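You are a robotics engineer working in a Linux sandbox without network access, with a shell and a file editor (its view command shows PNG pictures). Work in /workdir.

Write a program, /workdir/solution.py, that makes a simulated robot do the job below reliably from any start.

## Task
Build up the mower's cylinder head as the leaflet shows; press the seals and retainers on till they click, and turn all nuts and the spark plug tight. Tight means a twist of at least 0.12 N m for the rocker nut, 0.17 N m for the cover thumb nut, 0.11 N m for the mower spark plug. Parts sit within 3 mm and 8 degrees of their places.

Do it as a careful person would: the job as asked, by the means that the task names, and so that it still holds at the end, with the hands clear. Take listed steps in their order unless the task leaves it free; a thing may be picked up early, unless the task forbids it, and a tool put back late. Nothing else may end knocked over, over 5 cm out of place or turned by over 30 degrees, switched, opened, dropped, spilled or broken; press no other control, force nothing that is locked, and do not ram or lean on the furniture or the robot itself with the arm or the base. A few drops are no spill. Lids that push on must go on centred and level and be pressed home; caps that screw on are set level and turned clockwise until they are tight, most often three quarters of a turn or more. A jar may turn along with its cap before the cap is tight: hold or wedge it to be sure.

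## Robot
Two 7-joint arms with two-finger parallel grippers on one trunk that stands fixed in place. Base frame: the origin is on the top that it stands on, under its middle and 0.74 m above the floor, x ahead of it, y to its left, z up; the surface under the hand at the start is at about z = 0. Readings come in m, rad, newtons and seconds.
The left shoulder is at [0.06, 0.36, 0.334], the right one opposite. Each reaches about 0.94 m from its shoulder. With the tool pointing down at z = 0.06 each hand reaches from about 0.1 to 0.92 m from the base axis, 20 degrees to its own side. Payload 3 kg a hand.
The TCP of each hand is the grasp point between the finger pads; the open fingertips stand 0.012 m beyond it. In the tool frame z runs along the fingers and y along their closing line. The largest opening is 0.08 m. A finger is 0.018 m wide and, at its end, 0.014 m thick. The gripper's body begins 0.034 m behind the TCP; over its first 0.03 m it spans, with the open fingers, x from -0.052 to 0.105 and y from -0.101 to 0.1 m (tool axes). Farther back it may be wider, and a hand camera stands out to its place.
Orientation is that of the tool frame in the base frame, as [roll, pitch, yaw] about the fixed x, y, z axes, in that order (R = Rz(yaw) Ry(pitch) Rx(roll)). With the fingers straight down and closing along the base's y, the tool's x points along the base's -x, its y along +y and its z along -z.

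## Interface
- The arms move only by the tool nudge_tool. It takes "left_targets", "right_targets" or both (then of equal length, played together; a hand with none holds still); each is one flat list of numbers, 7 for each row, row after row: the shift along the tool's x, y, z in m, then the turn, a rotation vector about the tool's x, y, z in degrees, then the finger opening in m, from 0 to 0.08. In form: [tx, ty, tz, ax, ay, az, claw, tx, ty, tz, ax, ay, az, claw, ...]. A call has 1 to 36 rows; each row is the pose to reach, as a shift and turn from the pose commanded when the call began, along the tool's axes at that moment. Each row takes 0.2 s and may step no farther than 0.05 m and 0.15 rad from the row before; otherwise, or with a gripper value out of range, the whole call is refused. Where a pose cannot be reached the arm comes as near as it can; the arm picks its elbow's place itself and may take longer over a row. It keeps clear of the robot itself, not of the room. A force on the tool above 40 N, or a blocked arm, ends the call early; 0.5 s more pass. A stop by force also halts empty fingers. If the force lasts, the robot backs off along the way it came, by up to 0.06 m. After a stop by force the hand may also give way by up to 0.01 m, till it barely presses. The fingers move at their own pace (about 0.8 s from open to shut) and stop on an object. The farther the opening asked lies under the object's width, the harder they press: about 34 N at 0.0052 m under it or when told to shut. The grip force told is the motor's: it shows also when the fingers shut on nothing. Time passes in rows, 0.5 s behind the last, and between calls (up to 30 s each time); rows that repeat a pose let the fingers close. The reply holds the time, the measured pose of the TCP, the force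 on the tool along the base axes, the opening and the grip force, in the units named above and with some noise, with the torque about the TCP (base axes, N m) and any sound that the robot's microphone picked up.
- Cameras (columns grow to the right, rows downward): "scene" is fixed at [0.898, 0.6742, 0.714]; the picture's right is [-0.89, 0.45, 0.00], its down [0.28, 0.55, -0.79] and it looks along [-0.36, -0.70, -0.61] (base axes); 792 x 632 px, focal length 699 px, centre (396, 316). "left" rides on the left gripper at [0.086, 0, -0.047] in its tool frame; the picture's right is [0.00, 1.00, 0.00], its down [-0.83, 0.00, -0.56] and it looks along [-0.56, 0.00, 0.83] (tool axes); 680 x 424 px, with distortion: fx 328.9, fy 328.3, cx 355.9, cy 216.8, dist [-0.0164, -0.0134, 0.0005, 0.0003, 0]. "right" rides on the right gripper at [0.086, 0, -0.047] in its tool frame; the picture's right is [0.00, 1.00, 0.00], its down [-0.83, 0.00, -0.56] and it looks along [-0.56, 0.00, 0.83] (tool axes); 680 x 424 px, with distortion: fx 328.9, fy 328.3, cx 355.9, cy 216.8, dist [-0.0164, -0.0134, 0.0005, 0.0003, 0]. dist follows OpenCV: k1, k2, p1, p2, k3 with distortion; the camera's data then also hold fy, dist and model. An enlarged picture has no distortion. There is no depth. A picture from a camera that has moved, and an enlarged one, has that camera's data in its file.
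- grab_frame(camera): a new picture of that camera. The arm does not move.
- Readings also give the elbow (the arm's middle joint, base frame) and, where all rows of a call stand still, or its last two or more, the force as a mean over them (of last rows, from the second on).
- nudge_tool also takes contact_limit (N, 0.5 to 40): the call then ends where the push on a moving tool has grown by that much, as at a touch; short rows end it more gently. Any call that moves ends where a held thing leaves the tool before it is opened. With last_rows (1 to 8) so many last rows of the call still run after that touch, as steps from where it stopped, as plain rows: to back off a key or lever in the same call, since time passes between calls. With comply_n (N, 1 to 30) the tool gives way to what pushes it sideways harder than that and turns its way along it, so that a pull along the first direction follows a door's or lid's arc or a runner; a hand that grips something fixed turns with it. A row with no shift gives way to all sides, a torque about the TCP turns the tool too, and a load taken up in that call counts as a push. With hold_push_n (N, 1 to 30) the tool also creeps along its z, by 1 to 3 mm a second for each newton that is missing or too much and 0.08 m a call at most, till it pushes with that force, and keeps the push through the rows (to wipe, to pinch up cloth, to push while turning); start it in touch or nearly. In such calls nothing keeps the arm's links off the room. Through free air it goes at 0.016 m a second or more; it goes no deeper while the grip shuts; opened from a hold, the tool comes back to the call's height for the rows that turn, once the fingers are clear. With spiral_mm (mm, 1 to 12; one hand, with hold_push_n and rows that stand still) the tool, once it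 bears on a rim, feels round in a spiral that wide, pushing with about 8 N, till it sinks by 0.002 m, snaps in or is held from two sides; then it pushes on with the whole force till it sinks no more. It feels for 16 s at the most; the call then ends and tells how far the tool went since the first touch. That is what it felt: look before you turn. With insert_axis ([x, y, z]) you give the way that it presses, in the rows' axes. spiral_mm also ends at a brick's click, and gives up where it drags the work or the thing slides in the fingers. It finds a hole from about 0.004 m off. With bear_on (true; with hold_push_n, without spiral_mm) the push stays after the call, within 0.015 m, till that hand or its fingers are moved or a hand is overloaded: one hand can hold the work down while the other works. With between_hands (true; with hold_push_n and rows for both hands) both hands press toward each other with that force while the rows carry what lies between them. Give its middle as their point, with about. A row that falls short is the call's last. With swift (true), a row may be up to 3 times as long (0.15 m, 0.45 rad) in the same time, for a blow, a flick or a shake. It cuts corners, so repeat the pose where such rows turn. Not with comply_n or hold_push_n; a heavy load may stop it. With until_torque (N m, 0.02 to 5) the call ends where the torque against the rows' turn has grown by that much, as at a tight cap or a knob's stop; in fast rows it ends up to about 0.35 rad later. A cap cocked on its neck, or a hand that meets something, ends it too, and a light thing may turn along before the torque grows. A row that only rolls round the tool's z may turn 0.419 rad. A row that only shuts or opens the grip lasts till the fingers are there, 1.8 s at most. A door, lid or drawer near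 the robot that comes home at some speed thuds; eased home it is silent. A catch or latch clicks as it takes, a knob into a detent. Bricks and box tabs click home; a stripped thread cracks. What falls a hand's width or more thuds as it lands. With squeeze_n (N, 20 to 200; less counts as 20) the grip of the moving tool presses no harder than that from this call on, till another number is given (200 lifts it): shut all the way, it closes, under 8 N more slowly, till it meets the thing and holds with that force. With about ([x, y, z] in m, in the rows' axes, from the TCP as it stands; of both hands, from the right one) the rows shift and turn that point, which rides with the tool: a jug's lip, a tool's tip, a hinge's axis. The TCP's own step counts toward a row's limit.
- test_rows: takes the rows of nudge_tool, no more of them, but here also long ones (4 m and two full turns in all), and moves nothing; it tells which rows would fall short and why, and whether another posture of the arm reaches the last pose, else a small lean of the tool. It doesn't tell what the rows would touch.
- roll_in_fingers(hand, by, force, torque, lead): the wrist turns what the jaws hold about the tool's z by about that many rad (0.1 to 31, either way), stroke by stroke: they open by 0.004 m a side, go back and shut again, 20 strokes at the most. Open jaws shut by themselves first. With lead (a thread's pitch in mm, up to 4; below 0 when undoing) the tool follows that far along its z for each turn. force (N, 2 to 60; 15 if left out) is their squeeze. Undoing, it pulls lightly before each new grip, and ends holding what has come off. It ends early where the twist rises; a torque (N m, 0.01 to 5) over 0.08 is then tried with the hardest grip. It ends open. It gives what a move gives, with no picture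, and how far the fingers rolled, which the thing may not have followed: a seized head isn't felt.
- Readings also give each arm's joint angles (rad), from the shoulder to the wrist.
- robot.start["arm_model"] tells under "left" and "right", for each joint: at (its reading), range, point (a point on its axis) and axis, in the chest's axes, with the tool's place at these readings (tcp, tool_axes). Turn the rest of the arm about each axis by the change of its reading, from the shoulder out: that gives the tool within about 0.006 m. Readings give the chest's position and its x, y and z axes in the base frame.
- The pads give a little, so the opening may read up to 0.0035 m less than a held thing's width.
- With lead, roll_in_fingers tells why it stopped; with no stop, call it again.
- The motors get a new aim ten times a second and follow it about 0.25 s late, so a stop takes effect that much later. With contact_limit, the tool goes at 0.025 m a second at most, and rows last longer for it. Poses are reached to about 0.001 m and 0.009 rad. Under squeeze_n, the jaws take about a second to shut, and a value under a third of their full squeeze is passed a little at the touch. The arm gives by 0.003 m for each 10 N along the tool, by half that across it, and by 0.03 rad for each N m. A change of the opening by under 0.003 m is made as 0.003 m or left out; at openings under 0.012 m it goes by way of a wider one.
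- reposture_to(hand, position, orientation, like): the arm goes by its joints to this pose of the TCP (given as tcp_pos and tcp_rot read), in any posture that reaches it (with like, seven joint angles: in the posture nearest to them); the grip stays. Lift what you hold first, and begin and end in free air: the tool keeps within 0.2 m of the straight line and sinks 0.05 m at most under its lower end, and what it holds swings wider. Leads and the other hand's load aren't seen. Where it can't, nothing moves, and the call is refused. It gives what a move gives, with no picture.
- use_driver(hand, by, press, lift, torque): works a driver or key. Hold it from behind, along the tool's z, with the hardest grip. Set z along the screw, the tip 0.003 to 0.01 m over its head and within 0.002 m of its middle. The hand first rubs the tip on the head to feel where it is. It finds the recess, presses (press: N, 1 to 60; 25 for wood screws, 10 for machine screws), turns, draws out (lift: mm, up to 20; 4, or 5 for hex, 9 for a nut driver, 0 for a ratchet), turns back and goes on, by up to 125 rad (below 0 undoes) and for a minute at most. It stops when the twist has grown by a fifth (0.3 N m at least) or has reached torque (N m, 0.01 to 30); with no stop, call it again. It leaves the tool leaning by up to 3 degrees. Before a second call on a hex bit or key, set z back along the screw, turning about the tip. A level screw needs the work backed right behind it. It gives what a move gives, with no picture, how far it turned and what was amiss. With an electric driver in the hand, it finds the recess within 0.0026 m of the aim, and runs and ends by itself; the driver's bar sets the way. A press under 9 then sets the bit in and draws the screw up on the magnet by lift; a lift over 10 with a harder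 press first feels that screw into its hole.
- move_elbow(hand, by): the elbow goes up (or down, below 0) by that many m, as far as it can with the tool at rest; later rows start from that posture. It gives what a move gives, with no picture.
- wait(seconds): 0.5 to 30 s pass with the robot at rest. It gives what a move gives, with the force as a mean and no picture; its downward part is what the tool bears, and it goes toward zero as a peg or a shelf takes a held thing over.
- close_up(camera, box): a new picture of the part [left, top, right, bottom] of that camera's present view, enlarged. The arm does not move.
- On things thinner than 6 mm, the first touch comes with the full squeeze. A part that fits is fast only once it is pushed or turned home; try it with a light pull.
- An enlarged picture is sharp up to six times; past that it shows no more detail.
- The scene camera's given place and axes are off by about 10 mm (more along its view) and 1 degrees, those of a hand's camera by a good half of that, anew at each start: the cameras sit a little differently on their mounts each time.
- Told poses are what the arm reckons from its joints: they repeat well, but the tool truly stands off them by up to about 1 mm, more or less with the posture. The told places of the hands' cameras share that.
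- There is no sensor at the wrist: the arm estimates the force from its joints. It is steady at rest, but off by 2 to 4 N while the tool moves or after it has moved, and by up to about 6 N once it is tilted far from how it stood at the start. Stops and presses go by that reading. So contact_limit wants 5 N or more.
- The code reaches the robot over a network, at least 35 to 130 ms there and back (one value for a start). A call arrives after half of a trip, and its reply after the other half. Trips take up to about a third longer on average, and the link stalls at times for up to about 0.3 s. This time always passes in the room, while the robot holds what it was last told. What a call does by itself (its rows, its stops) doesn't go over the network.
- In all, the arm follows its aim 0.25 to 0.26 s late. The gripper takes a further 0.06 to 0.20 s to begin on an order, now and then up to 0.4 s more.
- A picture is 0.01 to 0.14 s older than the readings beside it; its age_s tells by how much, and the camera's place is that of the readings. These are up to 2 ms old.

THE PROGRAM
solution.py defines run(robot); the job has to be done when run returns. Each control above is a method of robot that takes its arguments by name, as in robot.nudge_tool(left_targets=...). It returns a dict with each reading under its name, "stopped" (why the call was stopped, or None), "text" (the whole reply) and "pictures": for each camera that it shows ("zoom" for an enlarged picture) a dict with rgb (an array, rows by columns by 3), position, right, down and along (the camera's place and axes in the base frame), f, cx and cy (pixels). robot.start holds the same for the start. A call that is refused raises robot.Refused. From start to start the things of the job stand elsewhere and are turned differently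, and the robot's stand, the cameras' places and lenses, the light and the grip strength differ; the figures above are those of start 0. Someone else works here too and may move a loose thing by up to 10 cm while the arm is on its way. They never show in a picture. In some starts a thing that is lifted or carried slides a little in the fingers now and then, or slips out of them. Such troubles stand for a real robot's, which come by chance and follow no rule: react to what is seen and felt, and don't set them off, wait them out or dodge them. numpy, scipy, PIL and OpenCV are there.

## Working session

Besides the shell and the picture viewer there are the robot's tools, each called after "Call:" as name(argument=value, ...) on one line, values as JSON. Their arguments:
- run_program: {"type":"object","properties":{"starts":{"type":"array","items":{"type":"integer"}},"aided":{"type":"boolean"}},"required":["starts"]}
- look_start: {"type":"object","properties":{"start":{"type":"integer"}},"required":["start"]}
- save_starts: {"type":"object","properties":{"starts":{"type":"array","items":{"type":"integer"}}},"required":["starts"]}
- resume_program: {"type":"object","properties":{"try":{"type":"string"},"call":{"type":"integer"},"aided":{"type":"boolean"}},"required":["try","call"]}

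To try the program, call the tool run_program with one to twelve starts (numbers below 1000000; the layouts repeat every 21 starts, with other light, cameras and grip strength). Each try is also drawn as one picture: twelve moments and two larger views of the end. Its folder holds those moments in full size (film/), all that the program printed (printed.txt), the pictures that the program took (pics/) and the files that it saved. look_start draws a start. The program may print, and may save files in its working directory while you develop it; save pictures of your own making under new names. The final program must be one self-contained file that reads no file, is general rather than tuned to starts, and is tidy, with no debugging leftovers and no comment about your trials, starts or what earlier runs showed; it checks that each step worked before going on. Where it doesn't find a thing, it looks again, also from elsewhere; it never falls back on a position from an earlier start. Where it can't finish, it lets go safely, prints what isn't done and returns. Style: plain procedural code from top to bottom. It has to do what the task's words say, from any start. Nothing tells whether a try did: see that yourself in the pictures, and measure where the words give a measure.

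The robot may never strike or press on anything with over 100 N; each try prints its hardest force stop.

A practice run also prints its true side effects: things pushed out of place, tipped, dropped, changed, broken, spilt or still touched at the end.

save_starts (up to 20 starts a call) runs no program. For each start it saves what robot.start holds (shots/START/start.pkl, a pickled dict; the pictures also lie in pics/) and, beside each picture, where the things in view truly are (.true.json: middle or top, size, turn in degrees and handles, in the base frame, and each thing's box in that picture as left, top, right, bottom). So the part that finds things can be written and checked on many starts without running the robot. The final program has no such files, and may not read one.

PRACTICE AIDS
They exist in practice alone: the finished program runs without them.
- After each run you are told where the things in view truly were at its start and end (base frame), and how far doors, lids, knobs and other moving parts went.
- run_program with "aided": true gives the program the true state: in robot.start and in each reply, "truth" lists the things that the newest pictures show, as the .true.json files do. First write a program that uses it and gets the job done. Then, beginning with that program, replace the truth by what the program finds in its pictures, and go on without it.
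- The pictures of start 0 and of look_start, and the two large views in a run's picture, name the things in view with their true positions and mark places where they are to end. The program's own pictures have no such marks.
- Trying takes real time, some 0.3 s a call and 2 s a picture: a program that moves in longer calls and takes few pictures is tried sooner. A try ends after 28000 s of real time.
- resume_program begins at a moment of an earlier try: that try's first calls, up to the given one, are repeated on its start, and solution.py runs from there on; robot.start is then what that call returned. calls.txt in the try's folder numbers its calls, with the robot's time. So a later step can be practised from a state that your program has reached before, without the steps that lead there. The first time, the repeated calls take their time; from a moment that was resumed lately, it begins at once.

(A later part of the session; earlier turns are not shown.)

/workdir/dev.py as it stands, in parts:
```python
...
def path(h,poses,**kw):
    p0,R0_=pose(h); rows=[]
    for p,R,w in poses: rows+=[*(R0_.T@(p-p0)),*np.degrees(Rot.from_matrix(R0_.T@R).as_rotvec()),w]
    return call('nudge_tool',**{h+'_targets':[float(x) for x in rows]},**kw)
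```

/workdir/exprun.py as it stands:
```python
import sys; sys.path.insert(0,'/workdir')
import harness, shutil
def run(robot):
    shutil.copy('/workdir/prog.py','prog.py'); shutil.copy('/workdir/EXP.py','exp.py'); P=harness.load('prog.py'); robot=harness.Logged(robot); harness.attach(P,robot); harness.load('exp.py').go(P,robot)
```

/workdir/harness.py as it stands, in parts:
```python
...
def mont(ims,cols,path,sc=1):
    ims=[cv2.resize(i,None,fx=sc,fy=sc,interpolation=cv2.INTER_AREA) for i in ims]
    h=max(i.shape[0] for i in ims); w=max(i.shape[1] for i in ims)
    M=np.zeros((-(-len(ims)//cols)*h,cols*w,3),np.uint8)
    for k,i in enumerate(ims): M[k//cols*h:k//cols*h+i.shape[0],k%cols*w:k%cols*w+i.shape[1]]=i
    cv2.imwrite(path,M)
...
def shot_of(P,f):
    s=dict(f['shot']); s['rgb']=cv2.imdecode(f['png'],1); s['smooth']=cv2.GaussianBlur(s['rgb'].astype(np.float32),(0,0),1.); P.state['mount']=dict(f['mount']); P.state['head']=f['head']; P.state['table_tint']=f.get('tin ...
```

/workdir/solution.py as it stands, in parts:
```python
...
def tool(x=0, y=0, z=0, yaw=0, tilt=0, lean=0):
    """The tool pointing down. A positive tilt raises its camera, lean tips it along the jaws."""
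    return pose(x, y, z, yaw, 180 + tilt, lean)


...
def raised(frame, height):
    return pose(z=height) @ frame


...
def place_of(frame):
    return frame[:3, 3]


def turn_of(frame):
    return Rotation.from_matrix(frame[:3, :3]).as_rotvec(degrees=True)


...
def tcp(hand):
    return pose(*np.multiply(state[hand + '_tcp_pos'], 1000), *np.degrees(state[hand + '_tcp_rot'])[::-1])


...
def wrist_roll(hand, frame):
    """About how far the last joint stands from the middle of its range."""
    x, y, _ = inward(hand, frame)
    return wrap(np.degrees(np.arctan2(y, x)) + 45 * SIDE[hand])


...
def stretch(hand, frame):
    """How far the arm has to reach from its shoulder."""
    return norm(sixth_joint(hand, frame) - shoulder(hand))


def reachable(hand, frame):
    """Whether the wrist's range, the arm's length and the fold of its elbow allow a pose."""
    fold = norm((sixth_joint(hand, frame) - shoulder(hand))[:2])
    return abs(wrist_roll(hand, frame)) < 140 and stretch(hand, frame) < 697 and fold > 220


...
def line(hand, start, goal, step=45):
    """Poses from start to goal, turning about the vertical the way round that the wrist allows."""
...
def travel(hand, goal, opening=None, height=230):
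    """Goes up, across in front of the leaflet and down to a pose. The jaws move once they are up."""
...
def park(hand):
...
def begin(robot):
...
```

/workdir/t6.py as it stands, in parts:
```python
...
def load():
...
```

```bash
cd /workdir; cat > picm.py <<'E'
import sys,glob,cv2,harness,os,json
d,lo,hi=sys.argv[1],int(sys.argv[2]),int(sys.argv[3]); pat=sys.argv[4] if len(sys.argv)>4 else ''
ims=[]
for f in sorted(glob.glob(f'runs/{d}/pics/*{pat}*.png'),key=lambda f:int(os.path.basename(f).split('_')[0])):
    n=int(os.path.basename(f).split('_')[0])
    if lo<=n<=hi:
        im=cv2.imread(f); cv2.putText(im,os.path.basename(f),(4,30),0,1.1,(0,255,255),3); ims.append(im)
cols=int(sys.argv[5]) if len(sys.argv)>5 else 5
harness.mont(ims,cols,'pics/a.png',2.4/cols); print(len(ims))
E
python3 picm.py 025_start10 60 300 zoom; cat runs/025_start10/pics/119_zoom.json
```

```text
31
{"position": [0.5413, 0.2653, 0.1124], "right": [0.9382, 0.3459, -0.0005], "down": [0.2856, -0.774, 0.565], "along": [0.195, -0.5303, -0.8251], "f": 1002.9, "cx": 349.2, "cy": 156.1, "age_s": 0.019}
```

View /workdir/pics/a.png

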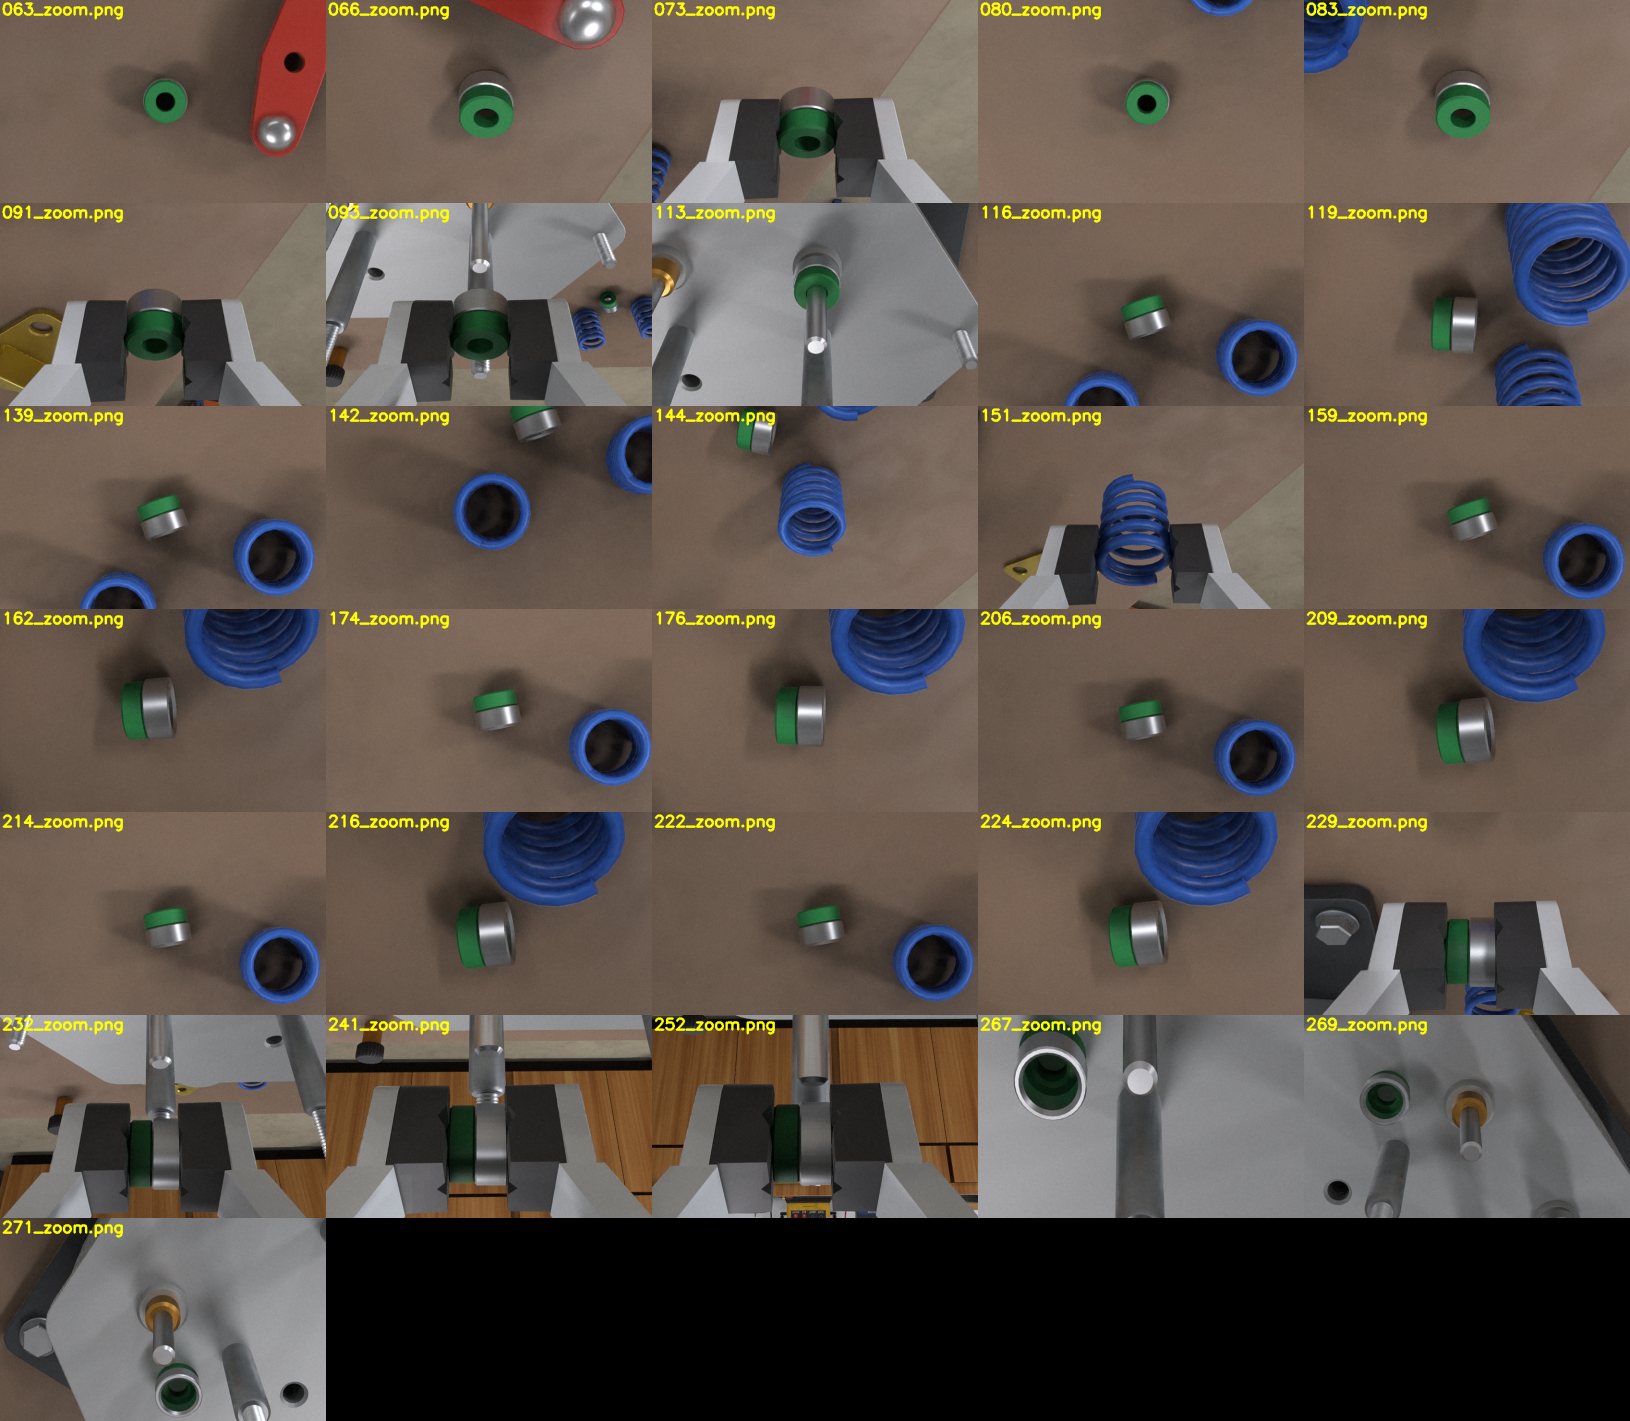

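```bash
cd /workdir; ls runs/025_start13/pics/*.png | sed 's/.*\///' | sort -n | tr '\n' ' ' | cut -c1-3000; python3 picm.py 025_start13 535 600 "" 4
```

```text
000_left.png 000_right.png 000_scene.png 003_left.png 008_zoom.png 012_zoom.png 015_zoom.png 019_zoom.png 023_zoom.png 026_zoom.png 029_right.png 031_right.png 036_zoom.png 039_zoom.png 043_zoom.png 047_zoom.png 051_zoom.png 054_zoom.png 057_left.png 059_left.png 062_left.png 063_zoom.png 066_zoom.png 071_left.png 073_left.png 074_zoom.png 077_zoom.png 082_zoom.png 085_zoom.png 104_zoom.png 107_left.png 108_zoom.png 111_left.png 112_zoom.png 116_zoom.png 121_zoom.png 130_left.png 131_zoom.png 133_zoom.png 139_zoom.png 141_zoom.png 160_zoom.png 162_left.png 163_zoom.png 165_zoom.png 171_zoom.png 173_zoom.png 180_zoom.png 182_left.png 183_zoom.png 185_zoom.png 191_zoom.png 193_zoom.png 198_zoom.png 201_left.png 202_zoom.png 204_zoom.png 209_zoom.png 211_zoom.png 227_zoom.png 230_left.png 231_zoom.png 233_zoom.png 240_zoom.png 243_zoom.png 258_zoom.png 261_left.png 262_zoom.png 264_zoom.png 270_zoom.png 272_zoom.png 278_zoom.png 280_left.png 281_zoom.png 283_zoom.png 288_zoom.png 290_zoom.png 296_zoom.png 298_left.png 299_zoom.png 301_zoom.png 307_zoom.png 310_zoom.png 316_zoom.png 318_left.png 319_zoom.png 321_zoom.png 326_zoom.png 329_zoom.png 335_zoom.png 337_left.png 338_zoom.png 340_zoom.png 345_zoom.png 347_zoom.png 354_zoom.png 356_left.png 357_zoom.png 359_zoom.png 364_zoom.png 366_zoom.png 403_zoom.png 405_left.png 406_zoom.png 408_zoom.png 415_zoom.png 418_zoom.png 448_zoom.png 452_right.png 453_zoom.png 455_zoom.png 460_zoom.png 462_zoom.png 467_zoom.png 469_right.png 470_zoom.png 472_zoom.png 477_zoom.png 480_zoom.png 486_zoom.png 488_right.png 489_zoom.png 491_right.png 492_zoom.png 494_zoom.png 499_zoom.png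 501_zoom.png 545_zoom.png 548_left.png 549_zoom.png 551_zoom.png 557_zoom.png 560_zoom.png 599_zoom.png 601_left.png 603_left.png 605_left.png 607_left.png 609_left.png 611_left.png 613_left.png 615_left.png 617_left.png 618_zoom.png 621_right.png 623_right.png 626_left.png 628_left.png 631_left.png 633_left.png 635_left.png 637_left.png 639_left.png 641_left.png 643_left.png 645_left.png 646_zoom.png 649_right.png 651_right.png 654_left.png 656_left.png 658_left.png 660_left.png 662_left.png 664_left.png 665_zoom.png 668_right.png 670_right.png 673_left.png 675_left.png 677_left.png 678_zoom.png 681_right.png 683_right.png 686_left.png 688_left.png 691_left.png 693_left.png 695_left.png 697_left.png 699_left.png 701_left.png 703_left.png 705_left.png 707_left.png 709_left.png 710_zoom.png 713_right.png 715_right.png 718_left.png 720_left.png 722_left.png 724_left.png 726_left.png 728_left.png 730_left.png 732_left.png 733_zoom.png 736_right.png 738_right.png 741_left.png 743_left.png 745_left.png 747_left.png 749_left.png 751_left.png 753_left.png 755_left.png 757_left.png 759_left.png 762_left.png 764_left.png 766_left.png 768_left.png 770_left.png 772_left.png 774_left.png 776_left.png 778_left.png 780_left.png 781_zoom.png 784_right.png 786_right.png 789_left.png 791_left.png 793_left.png 
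7
```

View /workdir/pics/a.png

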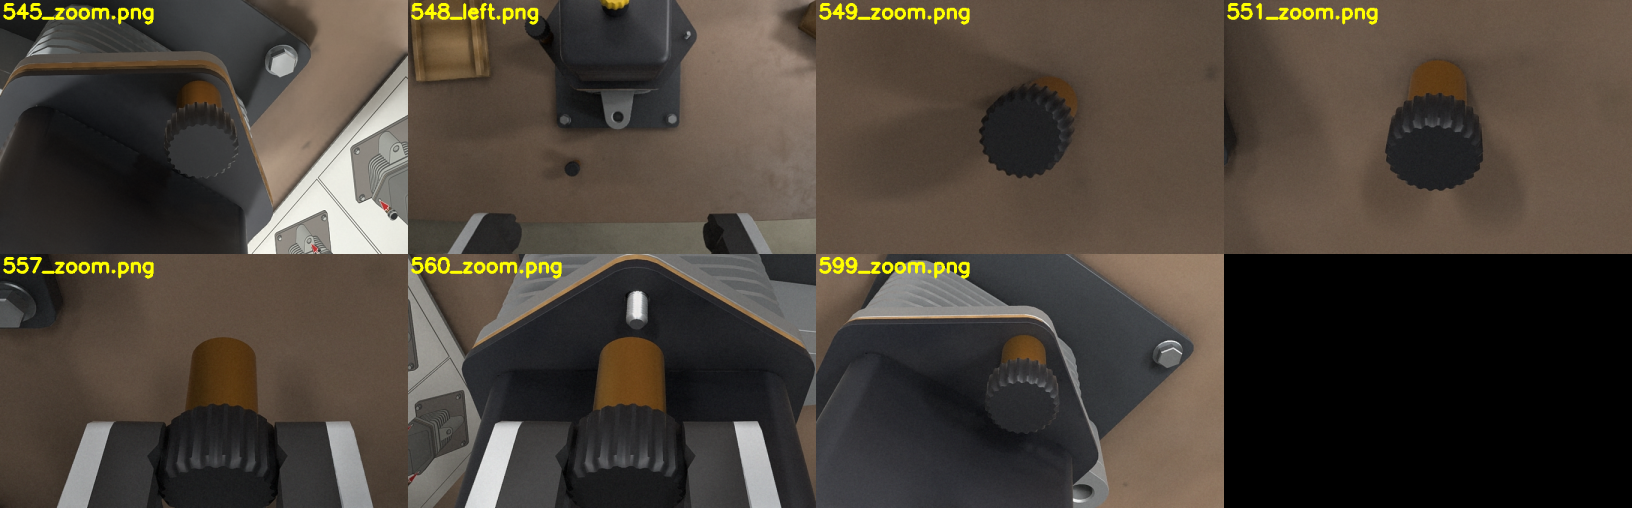

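```bash
cd /workdir; python3 picm.py 025_start13 600 665 "" 5
```

```text
32
```

View /workdir/pics/a.png

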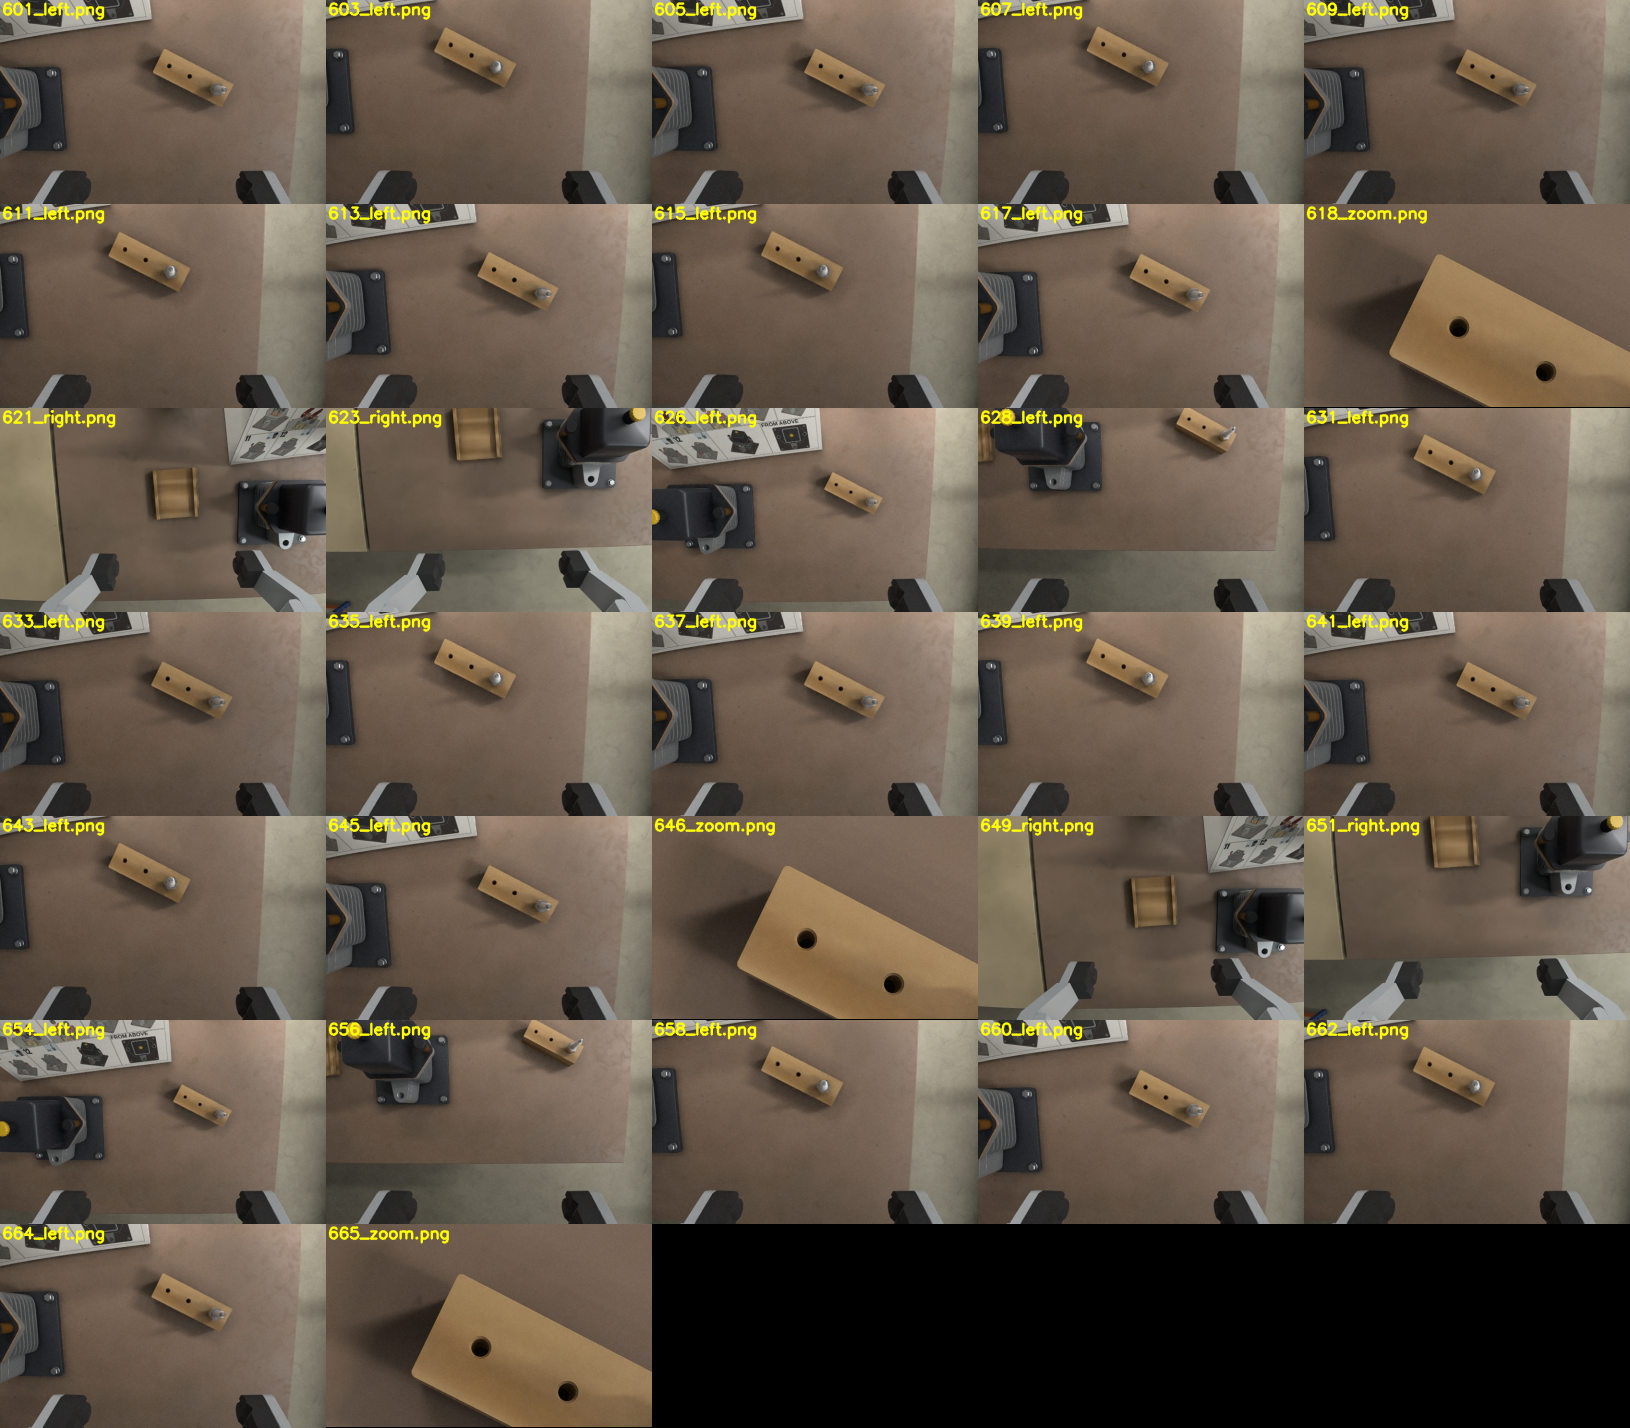

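```bash
cd /workdir; cat kin.py; python3 - <<'E'
import pickle,numpy as np
s=pickle.load(open('shots/0/start.pkl','rb'))
m=s['arm_model']['left']
print(m if not isinstance(m,dict) else {k:v for k,v in m.items()})
E
grep -l test_rows runs/*/calls.txt | head -3; cat showfit.py ed.py; cat brief.py | head -40
```

```text
import harness,sys,numpy as np,pickle
from numpy.linalg import inv,norm
P=harness.load()
st=pickle.load(open('shots/0/start.pkl','rb'))
D=[]
for d in sys.argv[1:]:
    for nm,kw,r in harness.records('runs/'+d):
        if nm!='nudge_tool' or 'refused' in r: continue
        h='left' if 'left_targets' in kw else 'right'
        T=P.pose(*np.multiply(r[h+'_tcp_pos'],1000),*np.degrees(r[h+'_tcp_rot'])[::-1]); D.append((h,T,np.degrees(r[h+'_joint angles']),np.array(r[h+'_elbow'])*1000))
for hh in (0,75,150,225,300):
    e=[]
    for h,T,q,el in D:
        l=P.apply(inv(T),P.shoulder(h)+[0,0,hh]); e.append(P.wrap(np.degrees(np.arctan2(l[1],l[0]))+45*P.SIDE[h]-(q[6]+45)*P.SIDE[h]))
    e=np.array(e); print(hh,np.percentile(e,[0,1,10,50,90,99,100]).round())
e=np.array([P.wrap(P.wrist_roll(h,T)-(q[6]+45)*P.SIDE[h]) for h,T,q,el in D]); print('old',np.percentile(e,[0,1,10,50,90,99,100]).round())
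Q=np.array([q for h,T,q,el in D if h=='left']); print(Q.min(0).round(),Q.max(0).round())
B=sorted(zip(abs(e),range(len(e))))[::-1]
for a,i in B[:400:40]:
    h,T,q,el=D[i]; print(h,round(e[i]),T[:3,3].round(),round(P.yaw_of(T)),round(np.degrees(np.arccos(-T[2,2]))),q.round())
{'at': [0.37036, 0.18466, 0.07261, 1.76034, -0.01414, 1.19677, 0.44663], 'range': [[-2.86234, 2.86234], [-1.72788, 1.72788], [-2.86234, 2.86234], [0.10472, 3.03687], [-2.86234, 2.86234], [-0.57596, 3.12414], [-3.64774, 2.07694]], 'point': [[0.06, 0.36, 0.0], [0.06, 0.36, 0.0], [0.1141, 0.339, 0.3107], [0.1873, 0.3042, 0.2956], [0.5374, 0.1377, 0.2322], [0.5374, 0.1377, 0.2322], [0.6168, 0.0997, 0.1252]], 'axis': [[0.0, 0.0, -1.0], [0.3619, 0.9322, 0.0], [-0.1712, 0.0664, -0.983], [0.4274, 0.904, -0.0133], [-0.8396, 0.4023, 0.365], [0.4321, 0.9018, -0.0001], [-0.0003, 0.0002, 1.0]], 'slides': [False, False, False, False, False, False, False], 'tcp': [0.6168, 0.0996, 0.0252], 'tool_axes': [[-1.0, 0.0003, -0.0003], [0.0003, 1.0, -0.0002], [0.0003, -0.0002, -1.0]]}
import harness,sys,numpy as np,cv2
P=harness.load(); P.state.update(mount={},head={})
def show(F,path='pics/a.png',cols=4,sc=.7):
    ims=[harness.overlay(P,harness.shot_of(P,f),f['kind'],f['frame'],f['others'],f"{f['dir'][-3:]} {f['shot']['call']} {f['tag']} {f['kind']} {f['match']:.2f}") for f in F]; harness.mont(ims,cols,path,sc)
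if __name__=='__main__':
    F=[]
    for a in sys.argv[1:]:
        d,sel=a.split(':'); sel=sel.split(',')
        F+=[f for f in harness.fits(P,'runs/'+d) if f['kind'].replace(' ','') in sel or str(f['shot']['call']) in sel]
    show(F[:20])
def sub(path,old,new):
    import glob
    path=glob.glob('/workdir/src/%s_*.py'%path)[0] if len(path)==1 else path
    s=open(path).read(); assert s.count(old)==1,(path,old,s.count(old)); open(path,'w').write(s.replace(old,new))
import sys,re
def brief(d,lo=0,hi=1e9,full=False):
    out=''; last=None
    for l in open(d+'/log.txt'):
        n,c,w,t=l.rstrip().split(None,3); n=int(n); a=t.split()
        if not lo<=n<=hi: continue
        if a[0]=='stroke': last=a[2] if len(a)>2 else ''; continue
        if last is not None and a[0]!='!': out+=f' run:{last}'; last=None
        if a[0]=='STEP': out+=f'\n{n} {c}s {" ".join(a[1:-4])}:'; continue
        f=re.findall(r'-?\d+\.\d+',t)
        if a[0] in('scan','plan','both','hover','touch'): 
            if full: out+=f' |{t}'
            continue
        if a[0] in('above','before'): out+=f' {a[0][0]}{f[0][1:] if f[0]!="1.00" else 1}'+(f'({",".join(f[1:4])})' if max(abs(float(x)) for x in f[1:4])>1.5 else '')
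        elif a[0] in('in','seated'): out+=f' {"h" if a[0]=="in" else "S"}{f[0][1:]}'+(f'({",".join(f[1:4])})' if max(abs(float(x)) for x in f[1:4])>1.4 else '')+(f'<{",".join(f[4:7])}>' if len(f)>6 and max(abs(float(x)) for x in f[4:7])>2.4 else '')+(f'c{f[7]}' if len(f)>7 and float(f[7])<.5 else '')
        elif a[0]=='shut': out+=f' w{float(f[0]):.1f}'
        elif a[0]=='lowered': out+=f' {"v" if a[1]=="feel" else "@"}{float(f[2]):.1f}'+(f'({f[0]},{f[1]})' if max(abs(float(x)) for x in f[:2])>1.2 else '')
        elif a[0]=='pressed': out+=f' P{a[1][0]}{f[0]}/{float(f[3]):.0f}N'
        elif a[0]=='pull': out+=f' pull{f[0]}/{float(f[3]):.0f}N'
        elif a[0]=='resists': out+=f' R{a[1][0]}{a[2]}'
        elif a[0]=='flats': out+=f' F{min(map(float,f)):.1f}-{float(f[-1]):.1f}x{len(f)} {a[-1]}'
        elif a[0]=='!':
            if 'it sank and bears' not in t and t.strip()!='! nudge_tool snap None' and 'twist' not in t and 'torque' not in t: out+=f' [!{n} {t[13:110]}]'
        elif a[0]=='DONE': out+=' ok'
        elif a[0] in('head','calibrated','leaflet'): out+=f' {a[0][:3]}{f[-1]}'
        else: out+=f' [{n} {t[:230]}]'
    print('==',d,out)
if __name__=='__main__':
    ds=[a for a in sys.argv[1:] if '_' in a]; r=[int(a) for a in sys.argv[1:] if a.isdigit()]
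    for d in ds: brief(d if d.startswith('runs') else 'runs/'+d,*r,full='-f' in sys.argv)
```

```bash
cd /workdir; python3 - <<'E'
import pickle,harness,numpy as np,cv2
F=pickle.load(open('F24.pkl','rb'))
P=harness.load()
Z=[f for f in F if f['tag']=='zoom']
print(len(F),len(Z))
ims=[]
for i,f in enumerate(Z):
    s=harness.shot_of(P,f); im=np.ascontiguousarray(s['rgb'][:,:,::-1]); cv2.putText(im,f"{i} {f['kind']} z{f['frame'][2,3]:.0f}",(4,40),0,1.5,(0,255,255),3); ims.append(im)
harness.mont(ims,7,'pics/a.png',.36)
E
```

```text
364 31
```

View /workdir/pics/a.png

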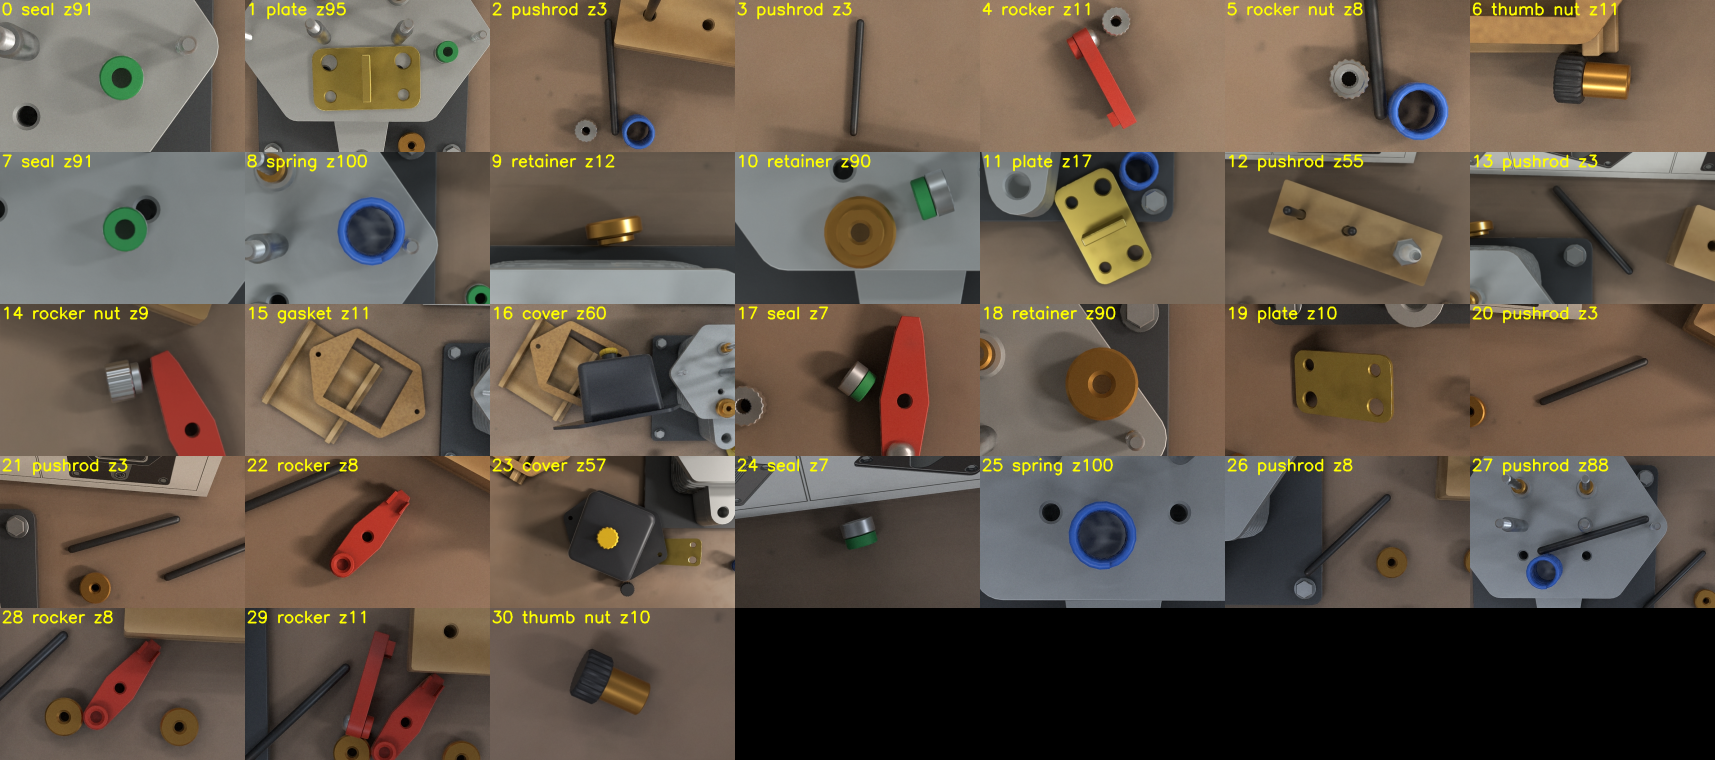

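```bash
cd /workdir; cat > exp3.py <<'E'
import numpy as np,time,pickle
from numpy.linalg import inv,norm
def go(P,robot):
    S=P.state; P.begin(robot); P.park('right'); h='left'; P.travel(h,P.tool(480,250,250)); R=[]
    for x,y in ((330,300),(450,330),(560,100),(600,300),(430,520)):
      for tilt in (-28,50,65):
        for yaw in range(-180,180,30):
            goal=P.tool(x,y,25,yaw,tilt); a=P.tcp(h); up=P.raised(goal,205)
            poses=P.line(h,a,up)+P.line(h,up,goal); poses=poses[::-1][::2][::-1]
            rows=[[*(P.place_of(inv(a)@p)/1000),*P.turn_of(inv(a)@p),.08] for p in poses]
            t=time.time()
            try: r=robot.test_rows(left_targets=np.ravel(rows).tolist())
            except robot.Refused as e: r=dict(text='REF '+str(e))
            R.append((x,y,tilt,yaw,P.reachable(h,goal),round(P.wrist_roll(h,goal)),round(P.stretch(h,goal)),len(rows),time.time()-t,{k:v for k,v in r.items() if k!='pictures'}))
    pickle.dump(R,open('R.pkl','wb'))
E
sed 's/EXP/exp3/' exprun.py > solution.py
```

```text
(no output)
```

Call:
run_program(starts=[0], aided=true)

```text
start 0: the program ran to its end; ended at 18 s after 182 calls; force stops 0; side effects: none; picture: runs/026_start0/film.png
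truly, at the start (base frame, m): valve spring middle [0.571, 0.022, 0.015], turned 83.0 degrees; pushrod middle [0.403, 0.285, 0.055], turned 108.0 degrees; rocker arm middle [0.619, 0.23, 0.01], turned 62.0 degrees; valve spring middle [0.453, 0.072, 0.015], turned 70.0 degrees; pushrod middle [0.39, 0.324, 0.055], turned 108.0 degrees; rocker arm middle [0.621, 0.295, 0.01], turned 77.0 degrees; guide plate middle [0.642, -0.02, 0.01], turned 99.0 degrees; cork gasket middle [0.311, -0.337, 0.018], turned 101.0 degrees; rocker cover middle [0.598, -0.407, 0.049], turned 104.0 degrees; stem seal middle [0.66, 0.133, 0.006], turned 95.0 degrees; spring retainer middle [0.377, 0.154, 0.005], turned 66.0 degrees; rocker nut middle [0.365, 0.206, 0.008], turned 77.0 degrees; cover thumb nut middle [0.66, -0.236, 0.016], turned 109.0 degrees; stem seal middle [0.671, 0.066, 0.006], turned 78.0 degrees; spring retainer middle [0.515, 0.083, 0.005], turned 119.0 degrees; rocker nut middle [0.482, 0.183, 0.008], turned 67.0 degrees
truly, at the end (base frame, m): valve spring middle [0.571, 0.022, 0.015], turned 83.0 degrees; pushrod middle [0.403, 0.285, 0.055], turned 108.0 degrees; rocker arm middle [0.619, 0.23, 0.01], turned 62.0 degrees; valve spring middle [0.453, 0.072, 0.015], turned 70.0 degrees; pushrod middle [0.39, 0.324, 0.055], turned 108.0 degrees; rocker arm middle [0.621, 0.295, 0.01], turned 77.0 degrees; guide plate middle [0.642, -0.02, 0.01], turned 99.0 degrees; cork gasket middle [0.311, -0.337, 0.018], turned 101.0 degrees; rocker cover middle [0.598, -0.407, 0.049], turned 104.0 degrees; stem seal middle [0.66, 0.133, 0.006], turned 95.0 degrees; spring retainer middle [0.377, 0.154, 0.005], turned 66.0 degrees; rocker nut middle [0.365, 0.206,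 0.008], turned 77.0 degrees; cover thumb nut middle [0.66, -0.236, 0.016], turned 109.0 degrees; stem seal middle [0.671, 0.066, 0.006], turned 78.0 degrees; spring retainer middle [0.515, 0.083, 0.005], turned 119.0 degrees; rocker nut middle [0.482, 0.183, 0.008], turned 67.0 degrees
```

```bash
cd /workdir; python3 - <<'E'
import pickle,collections,re
R=pickle.load(open('runs/026_start0/R.pkl','rb'))
print(R[0]); print(sum(r[8] for r in R)/len(R))
C=collections.OrderedDict()
for r in R: C.setdefault(re.sub(r'-?\d+(\.\d+)?','#',r[9]['text'])[:260],[]).append(r)
for k,v in C.items(): print(len(v),v[0][:8],v[0][9]['text'][:420])
E
```

```text
(330, 300, -28, -180, np.True_, -127, 307, 16, 0.2297966480255127, {'stopped': None, 'text': 'every row is in reach', 'every row is in reach': '', 'truth': [{'name': 'valve spring', 'centre': [0.571, 0.022, 0.015], 'size': [0.025, 0.024, 0.03], 'yaw': 83.0, 'tilt': 0, 'foot_top_z': [0.0, 0.03]}, {'name': 'pushrod', 'centre': [0.403, 0.285, 0.055], 'size': [0.006, 0.006, 0.094], 'yaw': 108.0, 'tilt': 2, 'foot_top_z': [0.008, 0.102]}, {'name': 'rocker arm', 'centre': [0.619, 0.23, 0.01], 'size': [0.022, 0.07, 0.019], 'yaw': 62.0, 'tilt': 0, 'foot_top_z': [0.0, 0.019]}, {'name': 'valve spring', 'centre': [0.453, 0.072, 0.015], 'size': [0.025, 0.024, 0.03], 'yaw': 70.0, 'tilt': 0, 'foot_top_z': [0.0, 0.03]}, {'name': 'pushrod', 'centre': [0.39, 0.324, 0.055], 'size': [0.006, 0.006, 0.094], 'yaw': 108.0, 'tilt': 2, 'foot_top_z': [0.008, 0.102]}, {'name': 'rocker arm', 'centre': [0.621, 0.295, 0.01], 'size': [0.022, 0.07, 0.019], 'yaw': 77.0, 'tilt': 0, 'foot_top_z': [0.0, 0.019]}, {'name': 'guide plate', 'centre': [0.642, -0.02, 0.01], 'size': [0.076, 0.044, 0.019], 'yaw': 99.0, 'tilt': 0, 'foot_top_z': [0.0, 0.019]}, {'name': 'cork gasket',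 'centre': [0.311, -0.337, 0.018], 'size': [0.184, 0.12, 0.004], 'yaw': 101.0, 'tilt': 0, 'foot_top_z': [0.016, 0.02]}, {'name': 'rocker cover', 'centre': [0.598, -0.407, 0.049], 'size': [0.184, 0.12, 0.097], 'yaw': 104.0, 'tilt': 0, 'foot_top_z': [0.0, 0.097]}, {'name': 'stem seal', 'centre': [0.66, 0.133, 0.006], 'size': [0.015, 0.014, 0.012], 'yaw': 95.0, 'tilt': 0, 'foot_top_z': [0.0, 0.012]}, {'name': 'spring retainer', 'centre': [0.377, 0.154, 0.005], 'size': [0.025, 0.024, 0.01], 'yaw': 66.0, 'tilt': 0, 'foot_top_z': [0.0, 0.011]}, {'name': 'rocker nut', 'centre': [0.365, 0.206, 0.008], 'size': [0.018, 0.017, 0.015], 'yaw': 77.0, 'tilt': 0, 'foot_top_z': [0.0, 0.015]}, {'name': 'cover thumb nut', 'centre': [0.66, -0.236, 0.016], 'size': [0.023, 0.023, 0.032], 'yaw': 109.0, 'tilt': 0, 'foot_top_z': [0.0, 0.032]}, {'name': 'stem seal', 'centre': [0.671, 0.066, 0.006], 'size': [0.015, 0.014, 0.012], 'yaw': 78.0, 'tilt': 0, 'foot_top_z': [0.0, 0.012]}, {'name': 'spring retainer', 'centre': [0.515, 0.083, 0.005], 'size': [0.025, 0.024, 0.01], 'yaw': 119.0, 'tilt': 0, 'foot_top_z': [0.0, 0.011]}, {'name': 'rocker nut', 'centre': [0.482, 0.183, 0.008], 'size': [0.018, 0.017, 0.015], 'yaw': 67.0, 'tilt': 0, 'foot_top_z': [0.0, 0.015]}]})
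0.4162801464398702
153 (330, 300, -28, -180, np.True_, -127, 307, 16) every row is in reach
5 (330, 300, -28, -60, np.False_, -53, 193, 8) left hand would fall short: row 5, 6, 7, 8 (row 5: joint 4 at its end (1 is at the shoulder); short by 0.015 m and 0.105 rad; another posture of the arm reaches the last pose)
2 (330, 300, -28, -30, np.False_, -19, 193, 7) left hand would fall short: row 4, 5, 6, 7 (row 4: the arm would meet the robot's body; short by 0.027 m and 0.122 rad; another posture of the arm reaches the last pose)
1 (330, 300, -28, 30, np.False_, 139, 191, 7) left hand would fall short: row 4, 5, 6, 7 (row 4: joint 2, 4 at its end (1 is at the shoulder); short by 0.008 m and 0.035 rad; another posture of the arm reaches the last pose)
1 (330, 300, -28, 120, np.False_, -165, 284, 20) left hand would fall short: row 14, 15, 16, 17, 18, 19, 20 (row 14: the arm would meet the robot's body; short by 0.001 m and 0.314 rad; another posture of the arm reaches the last pose)
1 (330, 300, -28, 150, np.False_, -146, 305, 18) left hand would fall short: row 14, 15, 16, 17, 18 (row 14: the arm would meet the robot's body; short by 0.001 m and 0.367 rad; another posture of the arm reaches the last pose)
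4 (330, 300, 50, -180, np.False_, 22, 198, 17) left hand would fall short: row 12, 13, 14, 15, 16, 17 (row 12: joint 4 at its end (1 is at the shoulder); short by 0.008 m and 0.157 rad; no clear posture reaches the last pose from here; it does with the tool turned by [0.175, 0.0, 0.192] rad about the base axes)
1 (450, 330, -28, 120, np.False_, -175, 383, 32) left hand would fall short: row 23, 24, 25, 26, 27, 28, 29, 30, 31 (row 23: joint 5, 6 at its end (1 is at the shoulder); short by 0.006 m and 0.209 rad; another posture of the arm reaches the last pose)
1 (450, 330, 50, -180, np.True_, 19, 302, 17) left hand would fall short: row 17 (row 17: the arm would meet the robot's body; short by 0.079 m and 0.0 rad; no clear posture reaches the last pose from here; it does with the tool turned by [0.175, 0.0, 0.192] rad about the base axes)
2 (450, 330, 65, -180, np.True_, 37, 276, 18) left hand would fall short: row 16, 17, 18 (row 16: joint 5 at its end (1 is at the shoulder); short by 0.002 m and 0.384 rad; another posture of the arm reaches the last pose)
2 (560, 100, -28, 120, np.False_, -161, 576, 20) left hand would fall short: row 14, 15, 16 (row 14: joint 2, 7 at its end (1 is at the shoulder); short by 0.003 m and 0.471 rad; another posture of the arm reaches the last pose)
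1 (560, 100, -28, 150, np.True_, -137, 590, 18) left hand would fall short: row 14, 15, 16, 17, 18 (row 14: joint 2, 7 at its end (1 is at the shoulder); short by 0.002 m and 0.541 rad; another posture of the arm reaches the last pose)
1 (560, 100, 65, -180, np.True_, -13, 418, 18) left hand would fall short: row 16, 17, 18 (row 16: the arm would meet the robot's body; short by 0.004 m and 0.506 rad; another posture of the arm reaches the last pose)
1 (560, 100, 65, -30, np.False_, 43, 730, 9) left hand would fall short: row 9 (row 9: the arm is stretched; short by 0.041 m and 0.0 rad; no clear posture reaches the last pose from here; it does with the tool turned by [-0.052, -0.401, -0.332] rad about the base axes)
1 (560, 100, 65, 150, np.True_, 56, 433, 40) REF targets must be a list of 7 to 252 entries
1 (600, 300, -28, 120, np.False_, -178, 533, 32) left hand would fall short: row 29, 30 (row 29: joint 2, 7 at its end (1 is at the shoulder); short by 0.001 m and 0.279 rad; another posture of the arm reaches the last pose)
1 (600, 300, 65, -180, np.True_, 22, 412, 18) left hand would fall short: row 17, 18 (row 17: the arm would meet the robot's body; short by 0.063 m and 0.0 rad; no clear posture reaches the last pose from here; it does with the tool turned by [0.105, 0.0, 0.244] rad about the base axes)
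1 (430, 520, 50, -150, np.True_, 5, 308, 16) left hand would fall short: row 16 (row 16: joint 5 at its end (1 is at the shoulder); short by 0.046 m and 0.0 rad; no clear posture reaches the last pose from here; it does with the tool turned by [0.14, 0.087, 0.192] rad about the base axes)
```

```bash
cd /workdir; python3 - <<'E'
import pickle,collections,re
R=pickle.load(open('runs/026_start0/R.pkl','rb'))
print('yaw      ',' '.join(f'{y:5d}' for y in range(-180,180,30)))
for i in range(0,len(R),12):
    print(R[i][:3],' '.join(('o' if 'every' in r[9]['text'] else 'X')+('+' if r[4] else '-')+f'{r[5]:4d}' for r in R[i:i+12]))
E
```

```text
yaw        -180  -150  -120   -90   -60   -30     0    30    60    90   120   150
(330, 300, -28) o+-127 o+-108 o+ -90 o- -72 X- -53 X- -19 X-  97 X- 139 o- 159 o- 177 X--165 X--146
(330, 300, 50) X-  22 X-  -1 o-   0 o+   8 o+  20 o+  35 o+  52 o+  68 o+  81 o-  90 X-  92 X-  75
(330, 300, 65) X-  32 X-  12 o+   7 o+  11 o+  21 o+  35 o+  52 o+  67 o+  78 o+  83 X-  80 X-  63
(450, 330, -28) o+-132 o+-110 o+ -89 o+ -68 o+ -44 o+ -10 o-  56 o+ 112 o- 142 o- 164 X--175 o--154
(450, 330, 50) X+  19 o+ -19 o+ -15 o+  -5 o+  10 o+  28 o+  48 o+  68 o+  85 o+  98 o+ 107 o+ 108
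(450, 330, 65) X+  37 o+   2 o+  -5 o+   0 o+  10 o+  27 o+  48 o+  69 o+  84 o+  92 o+  94 o+  82
(560, 100, -28) o+-113 o+ -89 o+ -66 o+ -41 o+  -8 o+  40 o+  91 o+ 126 o- 152 o- 175 X--161 X+-137
(560, 100, 50) o+ -47 o+ -31 o+ -17 o+  -1 o+  19 o+  43 o+  67 o+  88 o+ 105 o+ 119 o+ 134 o--162
(560, 100, 65) X+ -13 o+ -18 o+ -12 o+  -1 o-  17 X-  43 o-  69 o+  89 o+ 101 o+ 107 o+ 106 X+  56
(600, 300, -28) o+-130 o+-106 o+ -83 o+ -59 o+ -33 o+   4 o+  57 o+ 104 o+ 135 o- 159 X--178 X--154
(600, 300, 50) o+ -74 o+ -39 o+ -26 o+ -12 o+   5 o+  26 o+  50 o+  73 o+  93 o+ 108 o+ 121 o+ 137
(600, 300, 65) X+  22 o+ -15 o+ -16 o+  -9 o+   4 o+  24 o-  51 o+  75 o+  92 o+ 102 o+ 107 o+  99
(430, 520, -28) o--152 o+-130 o+-108 o+ -87 o+ -66 o+ -41 o+  -5 o+  61 o+ 114 o- 143 o- 165 o--174
(430, 520, 50) o+ 110 X+   5 o+ -21 o+ -15 o+  -4 o+  10 o+  29 o+  50 o+  70 o+  87 o+ 100 o+ 109
(430, 520, 65) o+  82 X+  32 o+  -1 o+  -6 o+  -1 o+  11 o+  28 o+  50 o+  70 o+  85 o+  94 o+  95
```

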